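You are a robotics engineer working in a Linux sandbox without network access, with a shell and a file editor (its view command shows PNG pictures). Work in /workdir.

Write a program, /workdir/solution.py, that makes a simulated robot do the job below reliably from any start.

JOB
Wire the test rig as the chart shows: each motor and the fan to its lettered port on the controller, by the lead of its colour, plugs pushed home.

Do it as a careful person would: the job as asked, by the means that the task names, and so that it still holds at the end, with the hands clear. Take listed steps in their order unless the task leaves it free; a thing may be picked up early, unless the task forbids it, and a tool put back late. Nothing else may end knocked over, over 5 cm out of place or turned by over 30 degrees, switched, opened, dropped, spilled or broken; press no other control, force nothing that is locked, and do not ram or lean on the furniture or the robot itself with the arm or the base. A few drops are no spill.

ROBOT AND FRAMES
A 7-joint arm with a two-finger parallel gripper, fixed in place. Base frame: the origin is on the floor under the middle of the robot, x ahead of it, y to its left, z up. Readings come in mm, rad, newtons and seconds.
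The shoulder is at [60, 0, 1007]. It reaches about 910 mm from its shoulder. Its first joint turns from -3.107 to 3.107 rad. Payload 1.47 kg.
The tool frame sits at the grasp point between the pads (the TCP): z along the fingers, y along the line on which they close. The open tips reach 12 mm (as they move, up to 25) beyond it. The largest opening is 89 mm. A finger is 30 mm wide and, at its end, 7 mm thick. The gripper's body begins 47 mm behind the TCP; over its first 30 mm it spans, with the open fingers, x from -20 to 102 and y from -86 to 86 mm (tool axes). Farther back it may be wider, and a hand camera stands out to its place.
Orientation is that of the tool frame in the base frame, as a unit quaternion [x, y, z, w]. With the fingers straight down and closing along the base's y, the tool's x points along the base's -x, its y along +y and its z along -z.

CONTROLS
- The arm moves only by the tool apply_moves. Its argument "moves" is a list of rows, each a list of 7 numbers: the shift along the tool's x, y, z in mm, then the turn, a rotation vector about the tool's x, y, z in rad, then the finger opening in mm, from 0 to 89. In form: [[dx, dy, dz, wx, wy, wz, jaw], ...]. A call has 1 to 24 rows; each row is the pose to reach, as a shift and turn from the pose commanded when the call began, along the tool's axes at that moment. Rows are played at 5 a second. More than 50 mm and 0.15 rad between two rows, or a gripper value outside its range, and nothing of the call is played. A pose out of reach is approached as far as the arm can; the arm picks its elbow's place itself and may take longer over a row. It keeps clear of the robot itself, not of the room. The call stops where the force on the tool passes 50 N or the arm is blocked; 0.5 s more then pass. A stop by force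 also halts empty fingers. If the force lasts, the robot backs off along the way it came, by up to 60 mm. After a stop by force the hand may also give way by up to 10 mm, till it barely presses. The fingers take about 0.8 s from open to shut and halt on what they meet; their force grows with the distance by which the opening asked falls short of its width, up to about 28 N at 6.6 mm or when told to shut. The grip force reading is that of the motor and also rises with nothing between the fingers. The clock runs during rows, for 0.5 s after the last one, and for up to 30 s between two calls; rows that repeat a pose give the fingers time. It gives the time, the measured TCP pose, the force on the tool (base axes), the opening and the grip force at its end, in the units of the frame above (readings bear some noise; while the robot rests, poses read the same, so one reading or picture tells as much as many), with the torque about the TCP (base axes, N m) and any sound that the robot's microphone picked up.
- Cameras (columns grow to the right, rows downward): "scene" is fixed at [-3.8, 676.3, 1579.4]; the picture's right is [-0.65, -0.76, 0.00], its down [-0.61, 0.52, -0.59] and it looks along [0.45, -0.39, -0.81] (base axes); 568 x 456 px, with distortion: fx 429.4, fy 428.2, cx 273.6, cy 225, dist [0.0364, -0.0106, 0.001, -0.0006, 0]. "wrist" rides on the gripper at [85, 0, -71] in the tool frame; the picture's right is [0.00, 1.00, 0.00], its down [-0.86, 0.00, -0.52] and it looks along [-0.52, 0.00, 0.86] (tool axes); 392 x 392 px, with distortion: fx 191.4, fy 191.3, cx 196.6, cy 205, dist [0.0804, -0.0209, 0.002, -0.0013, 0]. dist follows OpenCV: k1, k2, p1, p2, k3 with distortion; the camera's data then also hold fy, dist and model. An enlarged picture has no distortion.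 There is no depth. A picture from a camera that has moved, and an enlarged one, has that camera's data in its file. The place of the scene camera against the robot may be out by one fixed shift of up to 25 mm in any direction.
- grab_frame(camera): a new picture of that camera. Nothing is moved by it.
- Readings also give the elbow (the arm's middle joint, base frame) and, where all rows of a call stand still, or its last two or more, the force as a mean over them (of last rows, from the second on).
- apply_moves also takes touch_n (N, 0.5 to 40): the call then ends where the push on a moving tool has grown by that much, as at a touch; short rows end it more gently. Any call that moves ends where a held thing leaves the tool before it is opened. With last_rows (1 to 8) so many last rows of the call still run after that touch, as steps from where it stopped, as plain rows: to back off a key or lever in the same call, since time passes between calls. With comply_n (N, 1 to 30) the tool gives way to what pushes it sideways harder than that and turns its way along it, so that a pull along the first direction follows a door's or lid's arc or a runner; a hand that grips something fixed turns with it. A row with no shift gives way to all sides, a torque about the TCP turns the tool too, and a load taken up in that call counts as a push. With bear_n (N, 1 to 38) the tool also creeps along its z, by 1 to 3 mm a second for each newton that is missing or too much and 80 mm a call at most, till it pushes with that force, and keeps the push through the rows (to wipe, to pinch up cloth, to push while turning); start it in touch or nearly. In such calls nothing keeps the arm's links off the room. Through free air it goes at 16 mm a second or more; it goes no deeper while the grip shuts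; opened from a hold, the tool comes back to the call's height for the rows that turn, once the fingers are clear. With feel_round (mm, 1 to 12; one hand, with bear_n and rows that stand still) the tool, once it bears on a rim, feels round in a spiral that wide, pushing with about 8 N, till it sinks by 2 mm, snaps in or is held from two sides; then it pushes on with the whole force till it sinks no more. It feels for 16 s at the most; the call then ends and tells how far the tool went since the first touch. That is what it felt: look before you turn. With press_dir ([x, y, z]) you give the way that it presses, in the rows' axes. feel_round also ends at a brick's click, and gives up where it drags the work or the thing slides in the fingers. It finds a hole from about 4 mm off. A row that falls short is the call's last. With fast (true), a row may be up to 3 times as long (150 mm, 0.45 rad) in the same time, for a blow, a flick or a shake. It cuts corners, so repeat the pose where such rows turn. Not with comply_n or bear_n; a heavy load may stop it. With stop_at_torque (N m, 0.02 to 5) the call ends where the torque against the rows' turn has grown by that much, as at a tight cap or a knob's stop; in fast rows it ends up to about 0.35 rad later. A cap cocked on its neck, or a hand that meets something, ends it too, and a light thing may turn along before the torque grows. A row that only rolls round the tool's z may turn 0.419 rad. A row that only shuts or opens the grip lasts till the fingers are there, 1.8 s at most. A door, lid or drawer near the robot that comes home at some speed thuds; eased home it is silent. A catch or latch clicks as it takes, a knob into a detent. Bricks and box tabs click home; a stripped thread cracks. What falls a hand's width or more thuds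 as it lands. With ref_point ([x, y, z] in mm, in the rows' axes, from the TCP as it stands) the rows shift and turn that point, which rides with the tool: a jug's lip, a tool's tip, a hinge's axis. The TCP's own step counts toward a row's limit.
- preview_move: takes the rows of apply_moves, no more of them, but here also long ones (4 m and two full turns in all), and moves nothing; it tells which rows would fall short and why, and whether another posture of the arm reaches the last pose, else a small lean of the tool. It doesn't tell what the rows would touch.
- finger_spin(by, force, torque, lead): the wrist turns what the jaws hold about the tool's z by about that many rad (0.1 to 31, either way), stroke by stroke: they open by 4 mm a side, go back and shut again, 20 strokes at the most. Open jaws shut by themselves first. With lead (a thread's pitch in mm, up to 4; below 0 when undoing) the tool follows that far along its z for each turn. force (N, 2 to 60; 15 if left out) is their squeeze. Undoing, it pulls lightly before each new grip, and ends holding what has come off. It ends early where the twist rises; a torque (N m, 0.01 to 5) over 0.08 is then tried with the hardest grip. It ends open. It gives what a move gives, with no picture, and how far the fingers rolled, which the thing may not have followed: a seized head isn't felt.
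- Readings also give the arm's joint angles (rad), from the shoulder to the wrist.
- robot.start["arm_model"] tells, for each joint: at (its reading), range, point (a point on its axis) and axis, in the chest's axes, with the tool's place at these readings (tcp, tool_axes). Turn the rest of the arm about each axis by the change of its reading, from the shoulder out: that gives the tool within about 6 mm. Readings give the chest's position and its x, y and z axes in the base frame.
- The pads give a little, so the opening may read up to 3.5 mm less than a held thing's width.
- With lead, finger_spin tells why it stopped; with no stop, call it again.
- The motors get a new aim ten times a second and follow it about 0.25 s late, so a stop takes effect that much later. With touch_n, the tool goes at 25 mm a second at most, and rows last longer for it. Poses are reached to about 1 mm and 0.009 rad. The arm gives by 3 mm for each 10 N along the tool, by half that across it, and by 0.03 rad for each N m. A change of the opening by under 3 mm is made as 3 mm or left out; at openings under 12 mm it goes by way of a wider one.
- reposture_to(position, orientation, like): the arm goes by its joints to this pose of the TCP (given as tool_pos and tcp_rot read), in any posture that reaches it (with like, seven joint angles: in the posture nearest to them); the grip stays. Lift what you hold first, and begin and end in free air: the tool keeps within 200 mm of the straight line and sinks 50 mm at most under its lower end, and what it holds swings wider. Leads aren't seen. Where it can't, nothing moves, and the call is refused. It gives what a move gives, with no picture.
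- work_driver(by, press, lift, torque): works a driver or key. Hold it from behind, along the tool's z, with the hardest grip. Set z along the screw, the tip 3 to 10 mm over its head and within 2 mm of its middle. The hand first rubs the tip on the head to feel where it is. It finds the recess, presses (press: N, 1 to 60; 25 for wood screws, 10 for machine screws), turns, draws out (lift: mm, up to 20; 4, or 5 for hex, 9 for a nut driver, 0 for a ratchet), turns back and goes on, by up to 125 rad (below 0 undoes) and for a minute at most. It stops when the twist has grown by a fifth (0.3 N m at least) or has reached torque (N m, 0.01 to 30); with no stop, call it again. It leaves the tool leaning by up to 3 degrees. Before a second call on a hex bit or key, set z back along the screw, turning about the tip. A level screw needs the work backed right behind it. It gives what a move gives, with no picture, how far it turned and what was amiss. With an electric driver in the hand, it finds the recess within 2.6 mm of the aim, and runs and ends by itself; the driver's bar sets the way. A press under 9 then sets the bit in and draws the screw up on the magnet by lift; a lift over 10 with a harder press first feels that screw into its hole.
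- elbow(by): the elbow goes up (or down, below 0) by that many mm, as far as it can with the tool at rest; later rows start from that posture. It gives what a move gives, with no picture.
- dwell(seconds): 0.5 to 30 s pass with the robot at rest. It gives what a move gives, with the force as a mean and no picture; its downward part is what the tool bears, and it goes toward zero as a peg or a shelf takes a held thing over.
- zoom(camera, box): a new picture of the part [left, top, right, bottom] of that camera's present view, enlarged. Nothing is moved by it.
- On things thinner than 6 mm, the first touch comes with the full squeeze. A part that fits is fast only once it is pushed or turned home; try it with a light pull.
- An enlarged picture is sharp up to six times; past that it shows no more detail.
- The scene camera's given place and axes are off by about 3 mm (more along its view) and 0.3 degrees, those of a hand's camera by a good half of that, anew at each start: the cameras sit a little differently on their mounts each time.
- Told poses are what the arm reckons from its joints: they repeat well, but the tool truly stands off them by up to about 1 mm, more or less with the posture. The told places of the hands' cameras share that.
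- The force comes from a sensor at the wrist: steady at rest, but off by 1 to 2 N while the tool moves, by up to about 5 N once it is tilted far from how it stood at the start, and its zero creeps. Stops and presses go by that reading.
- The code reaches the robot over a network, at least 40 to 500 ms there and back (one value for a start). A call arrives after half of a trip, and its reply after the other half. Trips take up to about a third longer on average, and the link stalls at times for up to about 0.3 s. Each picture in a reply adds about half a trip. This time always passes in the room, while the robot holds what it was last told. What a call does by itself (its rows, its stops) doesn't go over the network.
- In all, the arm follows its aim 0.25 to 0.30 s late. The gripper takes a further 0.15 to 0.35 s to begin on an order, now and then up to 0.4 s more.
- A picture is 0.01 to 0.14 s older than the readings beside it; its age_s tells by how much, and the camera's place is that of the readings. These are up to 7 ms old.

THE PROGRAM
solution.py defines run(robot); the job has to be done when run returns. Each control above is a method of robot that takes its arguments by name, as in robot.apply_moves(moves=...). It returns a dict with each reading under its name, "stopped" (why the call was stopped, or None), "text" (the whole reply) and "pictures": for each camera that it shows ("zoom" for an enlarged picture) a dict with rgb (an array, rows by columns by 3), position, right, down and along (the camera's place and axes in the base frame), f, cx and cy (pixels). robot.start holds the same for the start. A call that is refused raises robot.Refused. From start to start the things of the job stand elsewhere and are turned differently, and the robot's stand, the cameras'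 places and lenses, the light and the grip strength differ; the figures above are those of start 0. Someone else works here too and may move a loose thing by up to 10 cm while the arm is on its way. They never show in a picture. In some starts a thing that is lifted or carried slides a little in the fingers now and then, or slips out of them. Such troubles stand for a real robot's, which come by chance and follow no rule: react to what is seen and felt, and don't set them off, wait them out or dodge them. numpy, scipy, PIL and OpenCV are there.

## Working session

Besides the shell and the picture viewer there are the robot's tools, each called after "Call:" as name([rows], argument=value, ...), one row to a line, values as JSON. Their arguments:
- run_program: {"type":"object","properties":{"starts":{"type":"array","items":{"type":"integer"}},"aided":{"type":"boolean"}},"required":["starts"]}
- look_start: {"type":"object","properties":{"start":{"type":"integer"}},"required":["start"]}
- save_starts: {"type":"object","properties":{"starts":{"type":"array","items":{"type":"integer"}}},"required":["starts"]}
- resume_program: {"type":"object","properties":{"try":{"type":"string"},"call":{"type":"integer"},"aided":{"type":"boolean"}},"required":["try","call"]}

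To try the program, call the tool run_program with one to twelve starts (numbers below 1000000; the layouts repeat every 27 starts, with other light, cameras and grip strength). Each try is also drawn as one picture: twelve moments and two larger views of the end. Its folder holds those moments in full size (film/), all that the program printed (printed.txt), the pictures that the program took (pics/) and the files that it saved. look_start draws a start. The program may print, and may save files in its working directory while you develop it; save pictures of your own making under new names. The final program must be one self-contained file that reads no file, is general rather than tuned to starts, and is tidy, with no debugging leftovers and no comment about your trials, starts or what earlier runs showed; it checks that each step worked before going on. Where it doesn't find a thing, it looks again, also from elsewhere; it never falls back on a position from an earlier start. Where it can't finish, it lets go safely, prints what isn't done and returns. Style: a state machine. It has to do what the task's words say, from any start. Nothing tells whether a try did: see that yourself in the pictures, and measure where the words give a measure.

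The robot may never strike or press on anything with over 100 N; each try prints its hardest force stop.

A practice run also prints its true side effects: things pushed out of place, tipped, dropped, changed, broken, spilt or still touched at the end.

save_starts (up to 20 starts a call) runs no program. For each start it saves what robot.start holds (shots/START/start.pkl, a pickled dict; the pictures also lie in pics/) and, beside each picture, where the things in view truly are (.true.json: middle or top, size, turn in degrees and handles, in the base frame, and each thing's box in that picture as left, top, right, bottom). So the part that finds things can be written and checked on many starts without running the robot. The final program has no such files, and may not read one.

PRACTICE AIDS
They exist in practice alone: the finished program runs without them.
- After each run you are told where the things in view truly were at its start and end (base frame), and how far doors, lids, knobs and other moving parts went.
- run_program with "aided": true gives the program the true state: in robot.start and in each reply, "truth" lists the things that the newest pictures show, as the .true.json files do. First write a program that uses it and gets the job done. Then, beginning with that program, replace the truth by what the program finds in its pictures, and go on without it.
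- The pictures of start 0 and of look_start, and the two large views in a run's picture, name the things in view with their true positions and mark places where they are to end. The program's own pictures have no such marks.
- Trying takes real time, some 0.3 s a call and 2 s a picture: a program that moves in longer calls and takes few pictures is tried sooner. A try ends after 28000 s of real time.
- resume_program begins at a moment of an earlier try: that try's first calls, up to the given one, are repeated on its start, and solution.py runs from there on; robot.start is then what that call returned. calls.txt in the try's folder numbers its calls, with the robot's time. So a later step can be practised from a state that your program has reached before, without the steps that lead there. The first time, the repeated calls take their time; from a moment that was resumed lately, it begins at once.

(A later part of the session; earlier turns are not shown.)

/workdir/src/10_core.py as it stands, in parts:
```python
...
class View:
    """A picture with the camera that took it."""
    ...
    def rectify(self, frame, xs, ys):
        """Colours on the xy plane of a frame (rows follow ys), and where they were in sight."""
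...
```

```bash
cd /workdir; cat dev/base.py; cat dev/rect.py; cat dev/kin.py; cat dev/t_rig.py; cat dev/mont.py
```

```text
import numpy as np, cv2, pickle
from scipy.spatial.transform import Rotation as Rot

def pose(r):
    return np.array(r['tool_pos'],float), Rot.from_quat(r['tcp_rot']).as_matrix()

def down(heading, pitch=0.0):
    """tool down, -x along heading; pitch>0 tips the fingers toward heading"""
    h=np.array([np.cos(heading),np.sin(heading),0.]); z=np.array([0,0,-1.])
    x=-h; y=np.cross(z,x)
    R=np.column_stack([x,y,z])
    return R@Rot.from_rotvec([0,-pitch,0]).as_matrix()

class Arm:
    def __init__(s,robot):
        s.robot=robot; s.r=robot.start; s.p,s.R=pose(s.r); s.jaw=s.r['gripper_width']; s.n=0
    def go(s,p=None,R=None,jaw=None,step=45,**kw):
        p=s.p if p is None else np.array(p,float); R=s.R if R is None else R
        jaw=s.jaw if jaw is None else jaw
        w=Rot.from_matrix(s.R.T@R).as_rotvec(); d=s.R.T@(p-s.p)
        n=int(max(1,np.ceil(np.linalg.norm(d)/step),np.ceil(np.linalg.norm(w)/0.14)))
        if n>24:
            s.go(s.p+(p-s.p)/2,s.R@Rot.from_rotvec(w/2).as_matrix(),jaw,step,**kw)
            return s.go(p,R,jaw,step,**kw)
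        rows=[[*map(float,d*(i+1)/n),*map(float,w*(i+1)/n),float(min(89,jaw))] for i in range(n)]
        s.r=s.robot.apply_moves(moves=rows,**kw); s.jaw=jaw
        if s.r['stopped']: s.p,s.R=pose(s.r)
        else: s.p,s.R=p,R
        pm,Rm=pose(s.r)
        print('go',np.round(p,1),'err',np.round(pm-p,2),np.round(Rot.from_matrix(Rm@R.T).as_rotvec(),4),'F',s.r['ft_force'],'w',s.r['gripper_width'],s.r['stopped'],'t',s.r['time'],list(s.r.get('pictures',{})))
        extra(s.r); return s.r
def proj(c,P):
    d=np.asarray(P,float)-c['position']
    x=d@np.array(c['right']);y=d@np.array(c['down']);z=d@np.array(c['along'])
    x,y=x/z,y/z
    if c.get('dist') is not None:
        k1,k2,p1,p2,k3=c['dist']; r2=x*x+y*y; g=1+k1*r2+k2*r2*r2+k3*r2**3
        x,y=x*g+2*p1*x*y+p2*(r2+2*x*x), y*g+p1*(r2+2*y*y)+2*p2*x*y
    return np.stack([c['f']*x+c['cx'],c.get('fy',c['f'])*y+c['cy']],-1)
def wristcam(a):
    p,R=pose(a.r); c0=a.robot.start['pictures']['wrist']; p0,R0=pose(a.robot.start)
    c=dict(c0); M=R@R0.T
    c['position']=p+M@(c0['position']-p0)
    for k in('right','down','along'): c[k]=M@c0[k]
    return c
def zoom(a,cam,P,half,tag=None):
    c=wristcam(a) if cam=='wrist' else a.robot.start['pictures']['scene']
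    u,v=proj(c,P); H,W=c['rgb'].shape[:2]; hx=half*W/H
    u=min(max(u,hx),W-hx); v=min(max(v,half),H-half)
    r=a.robot.zoom(camera=cam,box=[int(u-hx),int(v-half),int(u+hx),int(v+half)])
    z=r['pictures']['zoom']
    if tag:
        z=dict(z); z['tool']=pose(a.r); z['w']=a.r['gripper_width']; pickle.dump(z,open(tag+'.pkl','wb'))
    return z
def downB(heading,pitch=0.0,roll=0.0):
    """+x along heading; pitch>0 tips the fingers toward heading"""
    h=np.array([np.cos(heading),np.sin(heading),0.]); z=np.array([0,0,-1.])
    R=np.column_stack([h,np.cross(z,h),z])
    return Rot.from_rotvec(h*roll).as_matrix()@R@Rot.from_rotvec([0,pitch,0]).as_matrix()
def rp(a,P,R,like=None):
    kw={} if like is None else dict(like=list(map(float,like)))
    r=a.robot.reposture_to(position=list(map(float,P)),orientation=list(map(float,Rot.from_matrix(R).as_quat())),**kw); a.r=r; a.p,a.R=np.array(P,float),R
    print('rp',r['joint angles'],r['time'])
def extra(r):
    known=('time','tool_pos','tcp_rot','ft_force','gripper_width','gripper_force','joint angles','elbow','chest','joints allow','moment')
    s=[l for l in r['text'].split('\n') if not l.startswith(known)]
    if s: print('   >>',s)
def tplugs(r,col):
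    return [t for t in r.get('truth',{}).get('things',[]) if t['name']==col+' plug'] if isinstance(r.get('truth'),dict) else [t for t in r.get('truth',[]) if t['name']==col+' plug']
import sys; sys.path.insert(0,'/workdir/dev')
from base import *
def rect(c,o,ex,ey,xr,yr,s,grid=10,gamma=1.0):
    o,ex,ey=map(lambda a:np.array(a,float),(o,ex,ey))
    xs=np.arange(xr[0],xr[1],1/s); ys=np.arange(yr[1],yr[0],-1/s)
    X,Y=np.meshgrid(xs,ys); P=o+X[...,None]*ex+Y[...,None]*ey
    uv=proj(c,P).astype(np.float32)
    im=cv2.remap(np.ascontiguousarray(c['rgb'][...,::-1]),uv[...,0],uv[...,1],cv2.INTER_CUBIC)
    if gamma!=1: im=(255*(im/255.)**gamma).astype(np.uint8)
    if grid:
        ov=im.copy()
        for x in np.arange(np.ceil(xr[0]/grid)*grid,xr[1],grid):
            u=int(round((x-xr[0])*s)); cv2.line(ov,(u,0),(u,im.shape[0]),(255,255,0),1); cv2.putText(im,'%g'%x,(u+1,10),0,0.33,(255,0,255),1)
        for y in np.arange(np.ceil(yr[0]/grid)*grid,yr[1],grid):
            v=int(round((yr[1]-y)*s)); cv2.line(ov,(0,v),(im.shape[1],v),(255,255,0),1); cv2.putText(im,'%g'%y,(0,v-1),0,0.33,(255,0,255),1)
        im=cv2.addWeighted(im,0.78,ov,0.22,0)
    return im
def L(p): return pickle.load(open(p,'rb'))
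def hs(ims):
    h=max(i.shape[0] for i in ims); return np.hstack([np.pad(i,((0,h-i.shape[0]),(0,4),(0,0))) for i in ims])
def vs(ims):
    w=max(i.shape[1] for i in ims); return np.vstack([np.pad(i,((0,4),(0,w-i.shape[1]),(0,0))) for i in ims])
def ray(c,uv):
    x=(uv[0]-c['cx'])/c['f']; y=(uv[1]-c['cy'])/c.get('fy',c['f'])
    d=x*np.array(c['right'])+y*np.array(c['down'])+np.array(c['along']); return d/np.linalg.norm(d)
def tri(obs):
    A=np.zeros((3,3));b=np.zeros(3)
    for c,uv in obs:
        d=ray(c,uv); M=np.eye(3)-np.outer(d,d); A+=M; b+=M@c['position']
    return np.linalg.solve(A,b)
import json
def LP(p):
    c=json.load(open(p[:-4]+'.json')); c={k:(np.array(v) if isinstance(v,list) else v) for k,v in c.items()}
    c['rgb']=cv2.imread(p)[...,::-1].copy(); return c
import numpy as np, pickle, json
from scipy.spatial.transform import Rotation as Rot
from scipy.optimize import least_squares
def rotm(a,t):
    K=np.array([[0,-a[2],a[1]],[a[2],0,-a[0]],[-a[1],a[0],0]])
    return np.eye(3)+np.sin(t)*K+(1-np.cos(t))*K@K
class Kin:
    def __init__(s,start):
        m=start['arm_model']; s.at=np.array(m['at']); s.lim=np.array(m['range'])
        o=np.array(start['chest position'])
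        s.pt=np.array(m['point'])+o; s.ax=np.array(m['axis']); s.ax/=np.linalg.norm(s.ax,axis=1)[:,None]
        s.tcp=np.array(m['tcp'])+o; s.R0=np.array(m['tool_axes']).T
    def fk(s,q):
        R=np.eye(3); t=np.zeros(3); P=[];A=[]
        for i in range(7):
            P.append(R@s.pt[i]+t);A.append(R@s.ax[i])
            Ri=rotm(s.ax[i],q[i]-s.at[i]); t=t+R@(s.pt[i]-Ri@s.pt[i]); R=R@Ri
        return R@s.tcp+t,R@s.R0,np.array(P),np.array(A)
if __name__=='__main__':
    for i in (0,3,7):
        d=pickle.load(open(f'shots/{i}/start.pkl','rb')); k=Kin(d)
        p,R,P,A=k.fk(np.zeros(7)); print(np.round(p,1),np.round(R,3)); print(np.round(P,1)); print(np.round(A,3))
    print(k.fk([1.232, -1.407, -1.292, 2.381, -1.395, 1.382, -2.63])[0])
    for i in range(27):
        t=json.load(open(f'shots/{i}/pics/000_scene.true.json'))
        print(i,[(x['name'][0]+x['name'][-4],int(np.hypot(x['centre'][0]-60,x['centre'][1]))) for x in t['things'] if x['name'][0] in 'rgbyw' and x['name'][-4:] in('plug','lead')])
import sys,pickle,time,json
exec(open('/workdir/src/10_core.py').read())
sys.path.insert(0,'/workdir/dev'); from mont import mont
ims=[];res={}
for i in range(27):
    d=pickle.load(open(f'shots/{i}/start.pkl','rb')); v=View(d['pictures']['scene']); t=time.time()
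    P,s=find_rig(v); res[i]=P
    t_=json.load(open(f'shots/{i}/pics/000_scene.true.json'))
    pl=[(x['name'][0],*np.round(apply(inverse(P),x['centre'])[:2]).astype(int).tolist()) for x in t_['things'] if 'plug' in x['name']]
    d0=(P[:3,3]-[60,0,0])@P[:3,1]; l0=(P[:3,3]-[60,0,0])@P[:3,0]
    print(i,np.round(P[:2,3]),round(np.degrees(bearing(P[:3,1])),1),round(s,2),'d0',round(d0),round(l0),round(time.time()-t,1),str(pl).replace("'",'').replace(' ',''))
    im=v.rgb.astype(np.uint8)[...,::-1].copy()
    for b in rig_boxes():
        cv2.polylines(im,[cv2.convexHull(np.round(v.project(apply(P,corners(b)))).astype(np.int32))],True,(255,0,255),1)
    c=v.project(apply(P,[40,35,30])).astype(int); im=np.pad(im,((200,200),(200,200),(0,0)))
    ims.append(im[c[1]+30:c[1]+370,c[0]+30:c[0]+370])
pickle.dump(res,open('dev/rigs.pkl','wb'))
mont(ims,'v/a.png',7,260)
import sys,cv2,numpy as np
def mont(files,out,cols=4,size=392):
    ims=[]
    for f in files:
        im=cv2.imread(f) if isinstance(f,str) else f
        s=size/max(im.shape[:2]); im=cv2.resize(im,None,fx=s,fy=s,interpolation=cv2.INTER_CUBIC if s>1 else cv2.INTER_AREA)
        c=np.zeros((size,size,3),np.uint8); c[:im.shape[0],:im.shape[1]]=im[:size,:size]
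        if isinstance(f,str): cv2.putText(c,f.split('/')[-1][:-4],(3,12),0,0.45,(255,0,255),1)
        ims.append(c)
    while len(ims)%cols: ims.append(np.zeros_like(ims[0]))
    cv2.imwrite(out,np.vstack([np.hstack(ims[i:i+cols]) for i in range(0,len(ims),cols)]))
if __name__=='__main__':
    mont(sys.argv[4:],sys.argv[1],int(sys.argv[2]),int(sys.argv[3]))
```

View /workdir/start0/pics/000_scene.png

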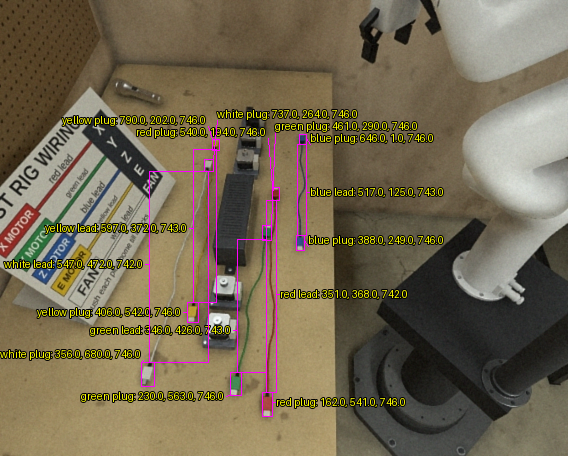

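```bash
cd /workdir; cat shots/0/pics/000_scene.true.json | head -c 3500; echo; python3 dev/mont.py v/a.png 3 568 shots/{1,2,5,7,11,14}/pics/000_scene.png; python3 dev/t_rig.py 2>&1 | cut -c1-220; python3 dev/mont.py v/b.png 3 568 shots/{1,2,5,7,11,14}/pics/000_scene.png
```

```text
{"time_s": 0.0, "things": [{"name": "red lead", "centre": [351.0, 368.0, 742.0], "corners": [[176.0, 528.0, 746.0], [526.0, 207.0, 746.0], [526.0, 207.0, 746.0], [176.0, 528.0, 746.0]], "top_z": 746.0, "box": [266, 200, 276, 392]}, {"name": "red plug", "centre": [162.0, 541.0, 746.0], "size": [18.0, 12.0, 42.0], "yaw": 47.0, "tilt": 90, "foot_top_z": [740.0, 752.0], "box": [262, 392, 272, 416]}, {"name": "red plug", "centre": [540.0, 194.0, 746.0], "size": [18.0, 12.0, 42.0], "yaw": -133.0, "tilt": 90, "foot_top_z": [740.0, 752.0], "box": [272, 187, 279, 200]}, {"name": "green lead", "centre": [346.0, 426.0, 743.0], "corners": [[449.0, 304.0, 746.0], [449.0, 304.0, 746.0], [242.0, 548.0, 746.0], [242.0, 548.0, 746.0]], "top_z": 746.0, "box": [237, 239, 266, 372]}, {"name": "green plug", "centre": [230.0, 563.0, 746.0], "size": [18.0, 12.0, 42.0], "yaw": 40.0, "tilt": 90, "foot_top_z": [740.0, 752.0], "box": [230, 372, 241, 395]}, {"name": "green plug", "centre": [461.0, 290.0, 746.0], "size": [18.0, 12.0, 42.0], "yaw": -140.0, "tilt": 90, "foot_top_z": [740.0, 752.0], "box": [262, 225, 271, 240]}, {"name": "blue lead", "centre": [517.0, 125.0, 743.0], "corners": [[401.0, 236.0, 746.0], [632.0, 14.0, 746.0], [632.0, 14.0, 746.0], [401.0, 236.0, 746.0]], "top_z": 746.0, "box": [297, 144, 306, 235]}, {"name": "blue plug", "centre": [388.0, 249.0, 746.0], "size": [18.0, 12.0, 42.0], "yaw": 46.0, "tilt": 90, "foot_top_z": [740.0, 752.0], "box": [296, 235, 304, 250]}, {"name": "blue plug", "centre":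 [646.0, 1.0, 746.0], "size": [18.0, 12.0, 42.0], "yaw": -134.0, "tilt": 90, "foot_top_z": [740.0, 752.0], "box": [299, 134, 306, 144]}, {"name": "yellow lead", "centre": [597.0, 372.0, 743.0], "corners": [[420.0, 530.0, 746.0], [775.0, 214.0, 746.0], [775.0, 214.0, 746.0], [420.0, 530.0, 746.0]], "top_z": 746.0, "box": [193, 149, 216, 302]}, {"name": "yellow plug", "centre": [406.0, 542.0, 746.0], "size": [18.0, 12.0, 42.0], "yaw": 48.0, "tilt": 90, "foot_top_z": [740.0, 752.0], "box": [187, 302, 198, 322]}, {"name": "yellow plug", "centre": [790.0, 202.0, 746.0], "size": [18.0, 12.0, 42.0], "yaw": -130.0, "tilt": 90, "foot_top_z": [740.0, 752.0], "box": [212, 139, 219, 150]}, {"name": "white lead", "centre": [547.0, 472.0, 742.0], "corners": [[724.0, 278.0, 746.0], [724.0, 278.0, 746.0], [369.0, 666.0, 746.0], [369.0, 666.0, 746.0]], "top_z": 746.0, "box": [149, 171, 208, 362]}, {"name": "white plug", "centre": [356.0, 680.0, 746.0], "size": [18.0, 12.0, 43.0], "yaw": 42.0, "tilt": 90, "foot_top_z": [740.0, 752.0], "box": [141, 362, 154, 386]}, {"name": "white plug", "centre": [737.0, 264.0, 746.0], "size": [18.0, 12.0, 43.0], "yaw": -136.0, "tilt": 90, "foot_top_z": [740.0, 752.0], "box": [204, 159, 213, 171]}]}
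0 [496. 320.] 45.2 0.9 d0 535 84 1.1 [(r,-393,-79),(r,120,-59),(g,-360,-15),(g,-4,-46),(b,-26,-127),(b,331,-121),(y,-220,94),(y,292,123),(w,-353,156),(w,210,130)]
1 [476. 307.] 45.1 0.85 d0 510 78 1.0 [(r,-239,-78),(r,273,-51),(g,-389,-69),(g,-35,-20),(b,52,-141),(b,389,-23),(y,-256,118),(y,255,149),(w,-210,195),(w,354,188)]
2 [395. 347.] 45.1 0.71 d0 483 -7 1.1 [(r,-218,-162),(r,291,-101),(g,-434,-132),(g,-75,-129),(b,44,-54),(b,401,-80),(y,-268,117),(y,246,129),(w,-237,152),(w,328,164)]
3 [508. 318.] 44.5 0.83 d0 542 88 1.1 [(r,-273,-54),(r,239,-97),(g,-298,-130),(g,53,-66),(b,-41,-120),(b,317,-122),(y,-152,85),(y,360,130),(w,-429,119),(w,132,87)]
4 [622. -42.] 0.9 0.86 d0 561 51 1.1 [(r,-373,-33),(r,139,-58),(g,-423,-143),(g,-65,-158),(b,77,-99),(b,432,-117),(y,-240,133),(y,273,146),(w,-393,124),(w,163,223)]
5 [442. 302.] 45.3 0.87 d0 483 59 1.1 [(r,-210,-161),(r,289,-44),(g,-408,-153),(g,-50,-152),(b,54,-178),(b,412,-161),(y,-197,113),(y,315,153),(w,-320,136),(w,242,87)]
6 [ 287. -383.] -44.3 0.87 d0 430 116 1.2 [(r,-280,-34),(r,229,-67),(g,-359,-67),(g,-4,-112),(b,31,-52),(b,376,-148),(y,-181,92),(y,318,167),(w,-377,84),(w,186,129)]
7 [ 493. -192.] -0.1 0.82 d0 433 191 1.1 [(r,-357,-6),(r,155,-29),(g,-379,-98),(g,-22,-85),(b,-33,-139),(b,318,-69),(y,-250,134),(y,263,131),(w,-302,210),(w,261,190)]
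8 [491. 291.] 45.9 0.86 d0 509 107 1.2 [(r,-271,-8),(r,238,-70),(g,-348,-103),(g,6,-153),(b,82,-147),(b,439,-128),(y,-153,122),(y,360,148),(w,-309,184),(w,253,223)]
9 [449. 264.] 45.2 0.88 d0 462 90 1.1 [(r,-320,-12),(r,191,-54),(g,-404,-122),(g,-47,-136),(b,108,-30),(b,465,1),(y,-144,219),(y,358,119),(w,-310,229),(w,249,159)]
10 [612. -94.] 0.5 0.86 d0 551 99 1.2 [(r,-268,-43),(r,242,-47),(g,-404,-114),(g,-64,-5),(b,68,-104),(b,424,-74),(y,-311,147),(y,201,107),(w,-211,167),(w,353,161)]
11 [144.   9.] 79.8 0.66 d0 24 81 1.3 [(r,-39,600),(r,357,279),(g,-103,468),(g,191,264),(b,290,207),(b,563,-25),(y,242,532),(y,679,264),(w,171,728),(w,582,341)]
12 [619. -83.] 0.7 0.87 d0 558 90 1.3 [(r,-373,-40),(r,135,-106),(g,-329,-136),(g,13,-32),(b,18,-163),(b,374,-124),(y,-169,104),(y,323,190),(w,-382,89),(w,179,150)]
13 [417. 317.] 45.4 0.88 d0 477 31 1.2 [(r,-225,-83),(r,275,-18),(g,-294,-41),(g,64,-42),(b,125,-39),(b,479,-87),(y,-230,128),(y,283,109),(w,-238,197),(w,325,157)]
14 [564. -51.] 0.5 0.85 d0 504 55 1.1 [(r,-318,-81),(r,195,-97),(g,-395,-75),(g,-45,-157),(b,-33,-111),(b,324,-135),(y,-312,187),(y,193,105),(w,-315,104),(w,244,171)]
15 [434. 322.] 45.3 0.9 d0 492 39 1.1 [(r,-279,-106),(r,234,-98),(g,-401,-119),(g,-44,-148),(b,115,-162),(b,455,-49),(y,-234,180),(y,273,103),(w,-299,206),(w,264,171)]
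16 [ 478. -180.] 0.1 0.88 d0 417 180 1.2 [(r,-345,-24),(r,166,-72),(g,-432,-64),(g,-74,-72),(b,-9,-135),(b,347,-178),(y,-252,120),(y,259,85),(w,-209,162),(w,353,197)]
17 [ 284. -396.] -45.4 0.88 d0 440 119 1.2 [(r,-337,-41),(r,174,-93),(g,-451,-109),(g,-99,-170),(b,-13,-56),(b,345,-71),(y,-147,122),(y,365,127),(w,-261,123),(w,299,200)]
18 [ 616. -115.] 0.3 0.86 d0 555 117 1.2 [(r,-276,-68),(r,236,-75),(g,-392,-124),(g,-35,-146),(b,30,-117),(b,387,-115),(y,-157,110),(y,353,166),(w,-297,154),(w,264,208)]
19 [626. -72.] 1.5 0.81 d0 564 87 1.2 [(r,-364,6),(r,143,-73),(g,-407,-124),(g,-51,-161),(b,55,-154),(b,408,-93),(y,-183,99),(y,324,174),(w,-364,89),(w,190,193)]
20 [490. 293.] 44.8 0.87 d0 511 95 1.2 [(r,-361,-8),(r,150,-56),(g,-474,-37),(g,-122,-99),(b,47,-6),(b,399,-73),(y,-260,112),(y,252,148),(w,-366,253),(w,189,156)]
21 [428. 297.] 45.4 0.9 d0 470 53 1.2 [(r,-251,-44),(r,262,-70),(g,-397,-158),(g,-39,-154),(b,74,-29),(b,431,-53),(y,-287,115),(y,212,202),(w,-330,195),(w,231,151)]
22 [452. 330.] 45.1 0.89 d0 510 45 1.1 [(r,-297,-25),(r,212,-89),(g,-420,-12),(g,-87,-145),(b,127,-44),(b,485,-48),(y,-214,113),(y,297,154),(w,-304,130),(w,255,205)]
23 [424. 319.] 44.8 0.86 d0 483 30 1.3 [(r,-354,-95),(r,156,-37),(g,-460,-135),(g,-113,-46),(b,47,-69),(b,404,-80),(y,-231,119),(y,280,155),(w,-216,214),(w,343,169)]
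24 [496. 295.] 44.6 0.87 d0 518 96 1.1 [(r,-235,-84),(r,274,-24),(g,-380,-67),(g,-23,-45),(b,-60,-159),(b,290,-82),(y,-250,123),(y,263,118),(w,-404,146),(w,158,181)]
25 [602. -33.] -0.4 0.71 d0 543 29 1.2 [(r,-226,-129),(r,285,-81),(g,-436,-10),(g,-110,-154),(b,131,-133),(b,471,-20),(y,-292,196),(y,217,135),(w,-277,268),(w,281,181)]
26 [ 534. -177.] 0.5 0.86 d0 472 180 1.2 [(r,-307,-126),(r,204,-178),(g,-396,-166),(g,-38,-177),(b,103,-42),(b,460,-79),(y,-231,201),(y,278,138),(w,-349,181),(w,213,138)]
```

View /workdir/v/b.png

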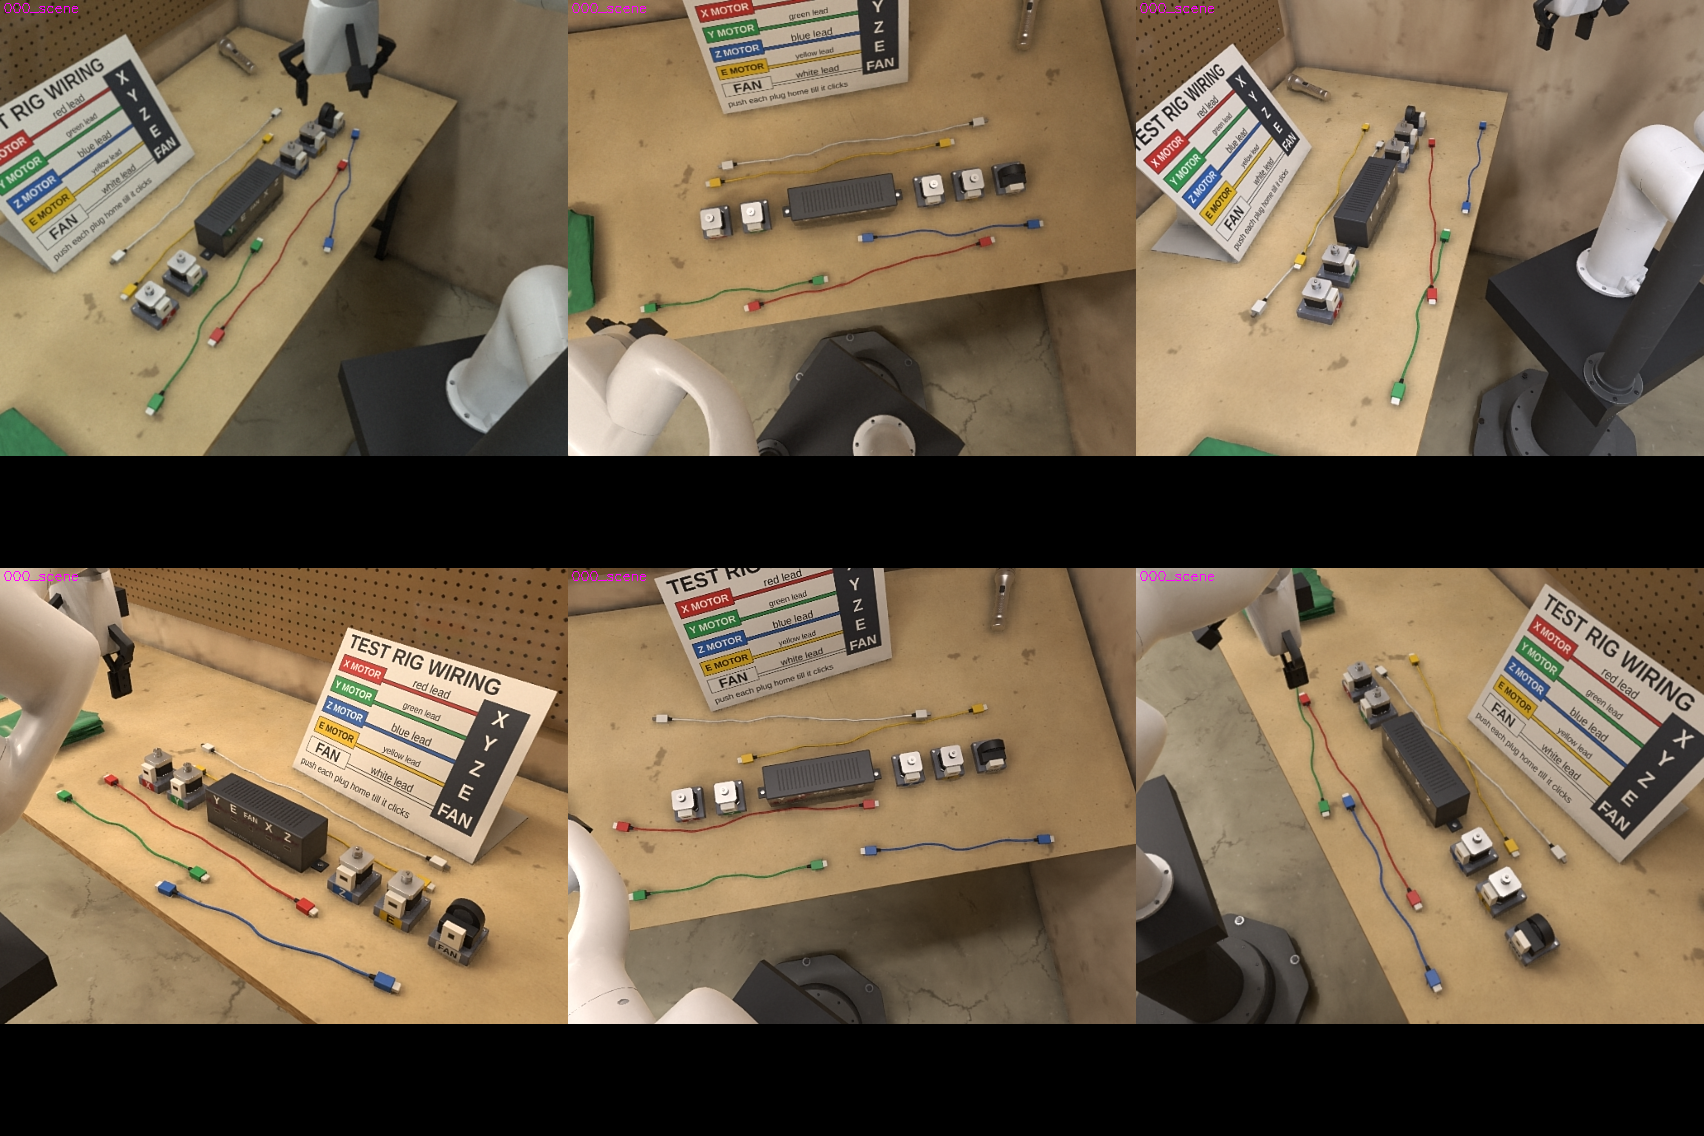

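```bash
cd /workdir; cat dev/e3.py; echo ------; cat dev/e4.py; echo -----; cat dev/e5.py; ls runs/00*/ runs/00*/pics | head -120
```

```text
def run(robot):
    a=Arm(robot)
    print(type(robot.start.get('truth')))
    th=np.radians(15)
    hd=np.radians(87); h=np.array([np.cos(hd),np.sin(hd),0]); R=downB(hd,th)
    body=np.array([487,165,746.])
    # front corner of the pad 2.5 mm behind the body's front
    tip=body+h*(9.5-16*np.cos(th)); tip[2]=740+16*np.sin(th)
    G=tip-R[:,2]*24.5
    rp(a,G+[0,0,100],R); a.go(jaw=28)
    zoom(a,'wrist',body,60,'a0')
    a.go(G+[0,0,10])
    a.go(G+[0,0,-5],step=2,touch_n=3); print('touch at',pose(a.r)[0]-G)
    a.go(a.p+[0,0,1.5])
    zoom(a,'wrist',body,40,'a1')
    a.go(jaw=0); print(a.r['text']); a.go()
    zoom(a,'wrist',body,40,'a2')
    p,Rm=pose(a.r)
    rel=Rm.T@(body-p); print('rel',rel)
    a.go(a.p+[0,0,60]); zoom(a,'wrist',a.p+a.R@rel,40,'a3')
    print(tplugs(a.robot.grab_frame(camera='scene'),'red'))
    R=downB(0,th)
    port=np.array([518.6,93.5,778])
    def at(gap,du=0,dz=0): return port+[-21-gap,du,dz]-R@rel
    a.go(at(70,0,30),R); a.go(at(70))
    zoom(a,'wrist',port,60,'a4'); zoom(a,'wrist',port,33,'a5')
    print(tplugs(a.robot.grab_frame(camera='scene'),'red'))
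    a.go(at(40)); zoom(a,'wrist',port,40,'a6')
    a.go(at(4)); zoom(a,'wrist',port,40,'a7'); zoom(a,'scene',port,38)
    for g in np.arange(2,-16,-1.):
        r=a.go(at(g)); print(g,r['moment'],r['gripper_force'])
        if abs(r['ft_force'][0])>30: break
    zoom(a,'wrist',port,40,'a8'); zoom(a,'scene',port,38)
    print(tplugs(a.robot.grab_frame(camera='scene'),'red'))
    a.go(a.p+[-2,0,0]); a.go(jaw=26); a.go(a.p+[0,0,60]); a.robot.grab_frame(camera='wrist'); zoom(a,'scene',port,38)
    print(tplugs(a.robot.grab_frame(camera='scene'),'red'))
------
def run(robot):
    a=Arm(robot)
    th=np.radians(15)
    hd=np.radians(87); h=np.array([np.cos(hd),np.sin(hd),0]); R=downB(hd,th)
    body=np.array([487,165,746.])
    tip=body+h*(9.5-16*np.cos(th)); tip[2]=740+16*np.sin(th)
    G=tip-R[:,2]*24.5
    rp(a,G+[0,0,100],R); a.go(jaw=28)
    a.go(G+[0,0,10]); a.go(G+[0,0,0.5])
    a.go(jaw=0); a.go()
    zoom(a,'wrist',body,33,'a2')
    rel=a.R.T@(body-a.p); print('rel',rel)
    def inhand(tag):
        zoom(a,'wrist',a.p+a.R@(rel+[10,0,0]),33,tag); print(tplugs(a.robot.grab_frame(camera='scene'),'red')[0])
    a.go(a.p+[0,0,60]); inhand('b0')
    R=downB(0,th)
    port=np.array([518.6,90.05,778])
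    def at(gap,du=0,dz=0): return port+[-21-gap,du,dz]-R@rel
    a.go(at(70,0,30),R); inhand('b1'); a.go(at(70)); inhand('b2')
    a.go(at(4)); inhand('b3')
    for du,dz in [(0,-3),(0,-2),(0,-1),(0,0),(0,1),(0,2),(1,-0.5),(2,-.5),(-1,-.5),(-2,-.5)]:
        a.go(at(4,du,dz),R)
        r=a.go(at(-12,du,dz),R,step=2,touch_n=5); print('#####',du,dz,'depth',np.round(pose(r)[0]-at(0),1),r['ft_force'])
        a.go(at(4,du,dz),R)
    inhand('b4')
    a.go(at(4,0,-.5),R)
    for g in np.arange(0,-24,-1.):
        r=a.go(at(g,0,-.5)); print(g,r['moment'],r['gripper_force'])
        if abs(r['ft_force'][0])>30: break
    inhand('b5'); zoom(a,'scene',port,38)
    a.go(at(-9,0,-.5)); a.go(at(-7,0,-.5)); a.go(at(-9,0,-.5)); a.go(jaw=26); a.go(a.p+[0,0,60]); a.robot.grab_frame(camera='wrist'); zoom(a,'scene',port,38)
    print(tplugs(a.robot.grab_frame(camera='scene'),'red'))
-----
def run(robot):
    a=Arm(robot); a.jaw=0
    th=np.radians(15)
    rel=np.array([6.1036,0,24.7286])
    R=downB(0,th)
    port=np.array([518.6,90.05,778])
    def at(gap,du=0,dz=0): return port+[-21-gap,du,dz]-R@rel
    a.p,a.R=at(4),R
    for dz in (0.5,1.2,0):
        a.go(at(4,0,dz)); a.go(at(1,0,dz))
        print('#####',dz)
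        for g in np.arange(-1,-24,-2.):
            r=a.go(at(g,0,dz)); 
            if abs(r['ft_force'][0])>22: break
        r=robot.zoom(camera='wrist',box=[160,150,232,222]);print(tplugs(robot.grab_frame(camera='scene'),'red')[0])
        a.go(at(4,0,dz))
runs/003_start7/:
pics

runs/003_start7/pics:
000_scene.json
000_scene.png
000_wrist.json
000_wrist.png

runs/004_start7/:
calls.txt
film
film.png
pics
printed.txt
solution.py

runs/004_start7/pics:
000_scene.json
000_scene.png
000_wrist.json
000_wrist.png
002_wrist.json
002_wrist.png
003_zoom.json
003_zoom.png
005_wrist.json
005_wrist.png
006_zoom.json
006_zoom.png
009_wrist.json
009_wrist.png
010_zoom.json
010_zoom.png
012_wrist.json
012_wrist.png
013_zoom.json
013_zoom.png
015_wrist.json
015_wrist.png
016_zoom.json
016_zoom.png
020_wrist.json
020_wrist.png
021_zoom.json
021_zoom.png
022_scene.json
022_scene.png
023_zoom.json
023_zoom.png

runs/005_start7/:
c0.pkl
c1.pkl
c2.pkl
calls.txt
film
film.png
gf0.pkl
gf18.pkl
gf30.pkl
gf50.pkl
gf89.pkl
gfz.pkl
gs18.pkl
gsz.pkl
gw18.pkl
m0.pkl
m1.pkl
m2.pkl
m3.pkl
pics
printed.txt
r0.pkl
solution.py
t0.pkl
t1.pkl
t2.pkl
w0.pkl
w1.pkl

runs/005_start7/pics:
000_scene.json
000_scene.png
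000_wrist.json
000_wrist.png
004_zoom.json
004_zoom.png
008_zoom.json
008_zoom.png
011_zoom.json
011_zoom.png
015_zoom.json
015_zoom.png
018_zoom.json
018_zoom.png
021_zoom.json
021_zoom.png
023_zoom.json
023_zoom.png
024_zoom.json
024_zoom.png
025_zoom.json
025_zoom.png
031_zoom.json
031_zoom.png
032_zoom.json
032_zoom.png
035_zoom.json
035_zoom.png
037_zoom.json
037_zoom.png
040_zoom.json
040_zoom.png
046_zoom.json
046_zoom.png
048_zoom.json
048_zoom.png
053_zoom.json
053_zoom.png
```

```bash
cd /workdir; python3 dev/mont.py v/a.png 5 360 runs/006_start7/pics/*zoom.png runs/004_start7/pics/0{02,05,09,12}_wrist.png; cat runs/006_start7/calls.txt | head -30
```

```text
1 2.1 s reposture_to
2 3.8 s apply_moves
3 4.1 s zoom
4 5.3 s apply_moves
5 7.6 s apply_moves
6 8.6 s apply_moves
7 8.8 s zoom
8 10.4 s apply_moves
9 11.3 s apply_moves
10 11.5 s zoom
11 12.7 s apply_moves
12 12.9 s zoom
13 13.3 s grab_frame
14 16.4 s apply_moves
15 17.4 s apply_moves
16 17.6 s zoom
17 17.9 s zoom
18 18.2 s grab_frame
19 19.3 s apply_moves
20 19.5 s zoom
21 20.5 s apply_moves
22 20.7 s zoom
23 21.0 s zoom
24 22.1 s apply_moves
25 23.0 s apply_moves
26 23.9 s apply_moves
27 25.0 s apply_moves
28 25.9 s apply_moves
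29 26.9 s apply_moves
30 27.8 s apply_moves
```

View /workdir/v/a.png

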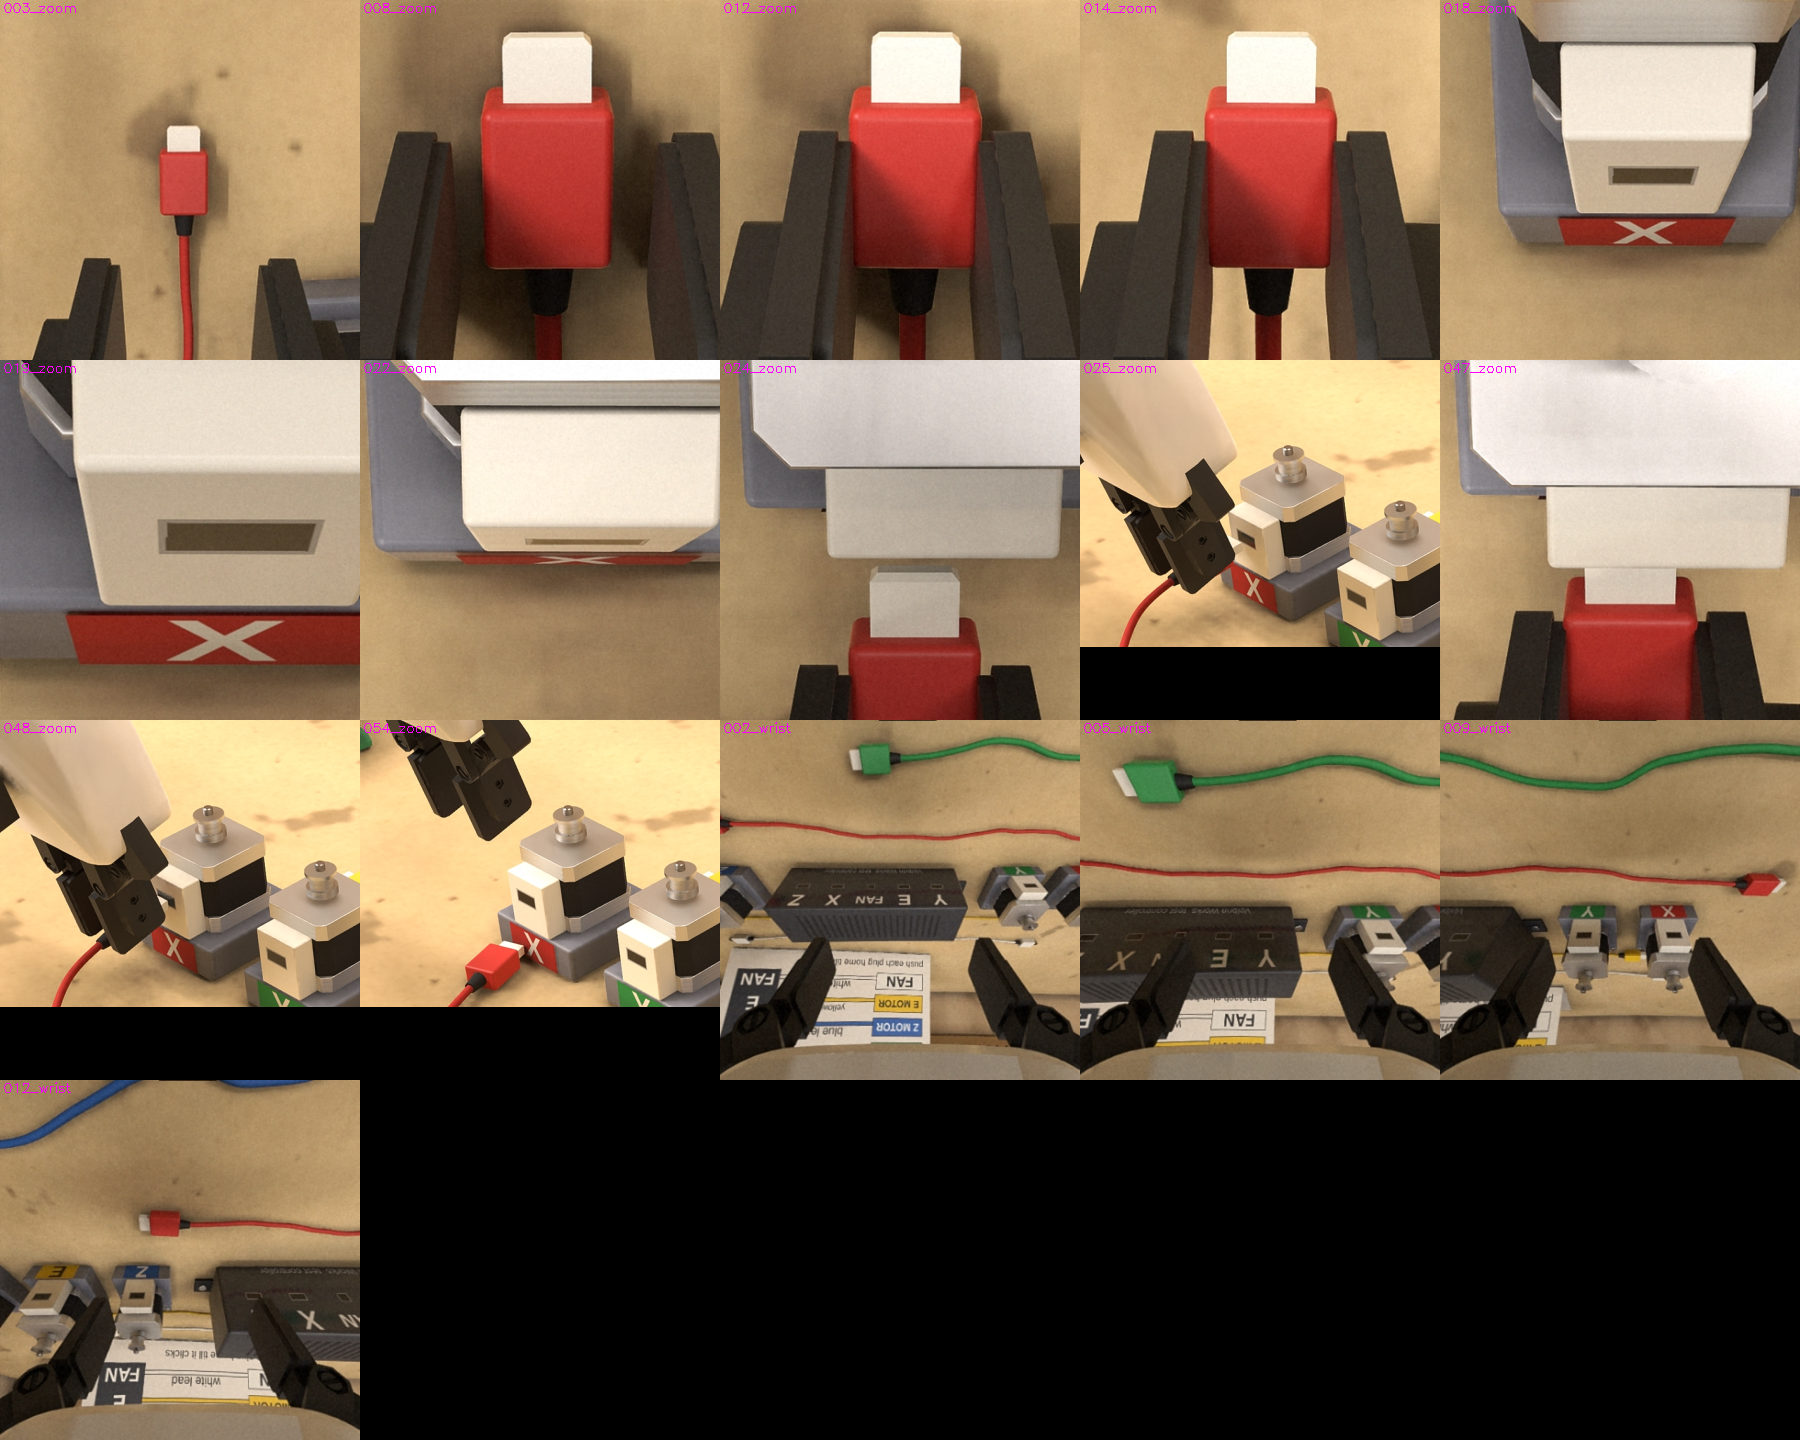

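```bash
cd /workdir; cat > dev/t_bench.py <<'E'
import sys,pickle,time,json
exec(open('/workdir/src/10_core.py').read())
sys.path.insert(0,'/workdir/dev'); from rect import hs,vs
R=pickle.load(open('dev/rigs.pkl','rb')); ims=[]
for i in range(27):
    if i==11: continue
    d=pickle.load(open(f'shots/{i}/start.pkl','rb')); v=View(d['pictures']['scene'])
    xs=np.arange(-800,900,4.); ys=np.arange(650,-350,-4.)
    c,ok=v.rectify(R[i],xs,ys); im=(c*ok[...,None]).astype(np.uint8)[...,::-1].copy()
    for x in range(-800,900,200): cv2.line(im,((x+800)//4,0),((x+800)//4,250),(255,255,0) if x else (0,0,255),1)
    for y in range(-200,650,200): cv2.line(im,(0,(650-y)//4),(425,(650-y)//4),(255,255,0) if y else (0,0,255),1)
    cv2.putText(im,str(i),(3,14),0,.5,(255,0,255),2); ims.append(im)
while len(ims)%4: ims.append(ims[0]*0)
cv2.imwrite('v/a.png',vs([hs(ims[i:i+4]) for i in range(0,len(ims),4)]))
E
python3 dev/t_bench.py
```

```text
(no output)
```

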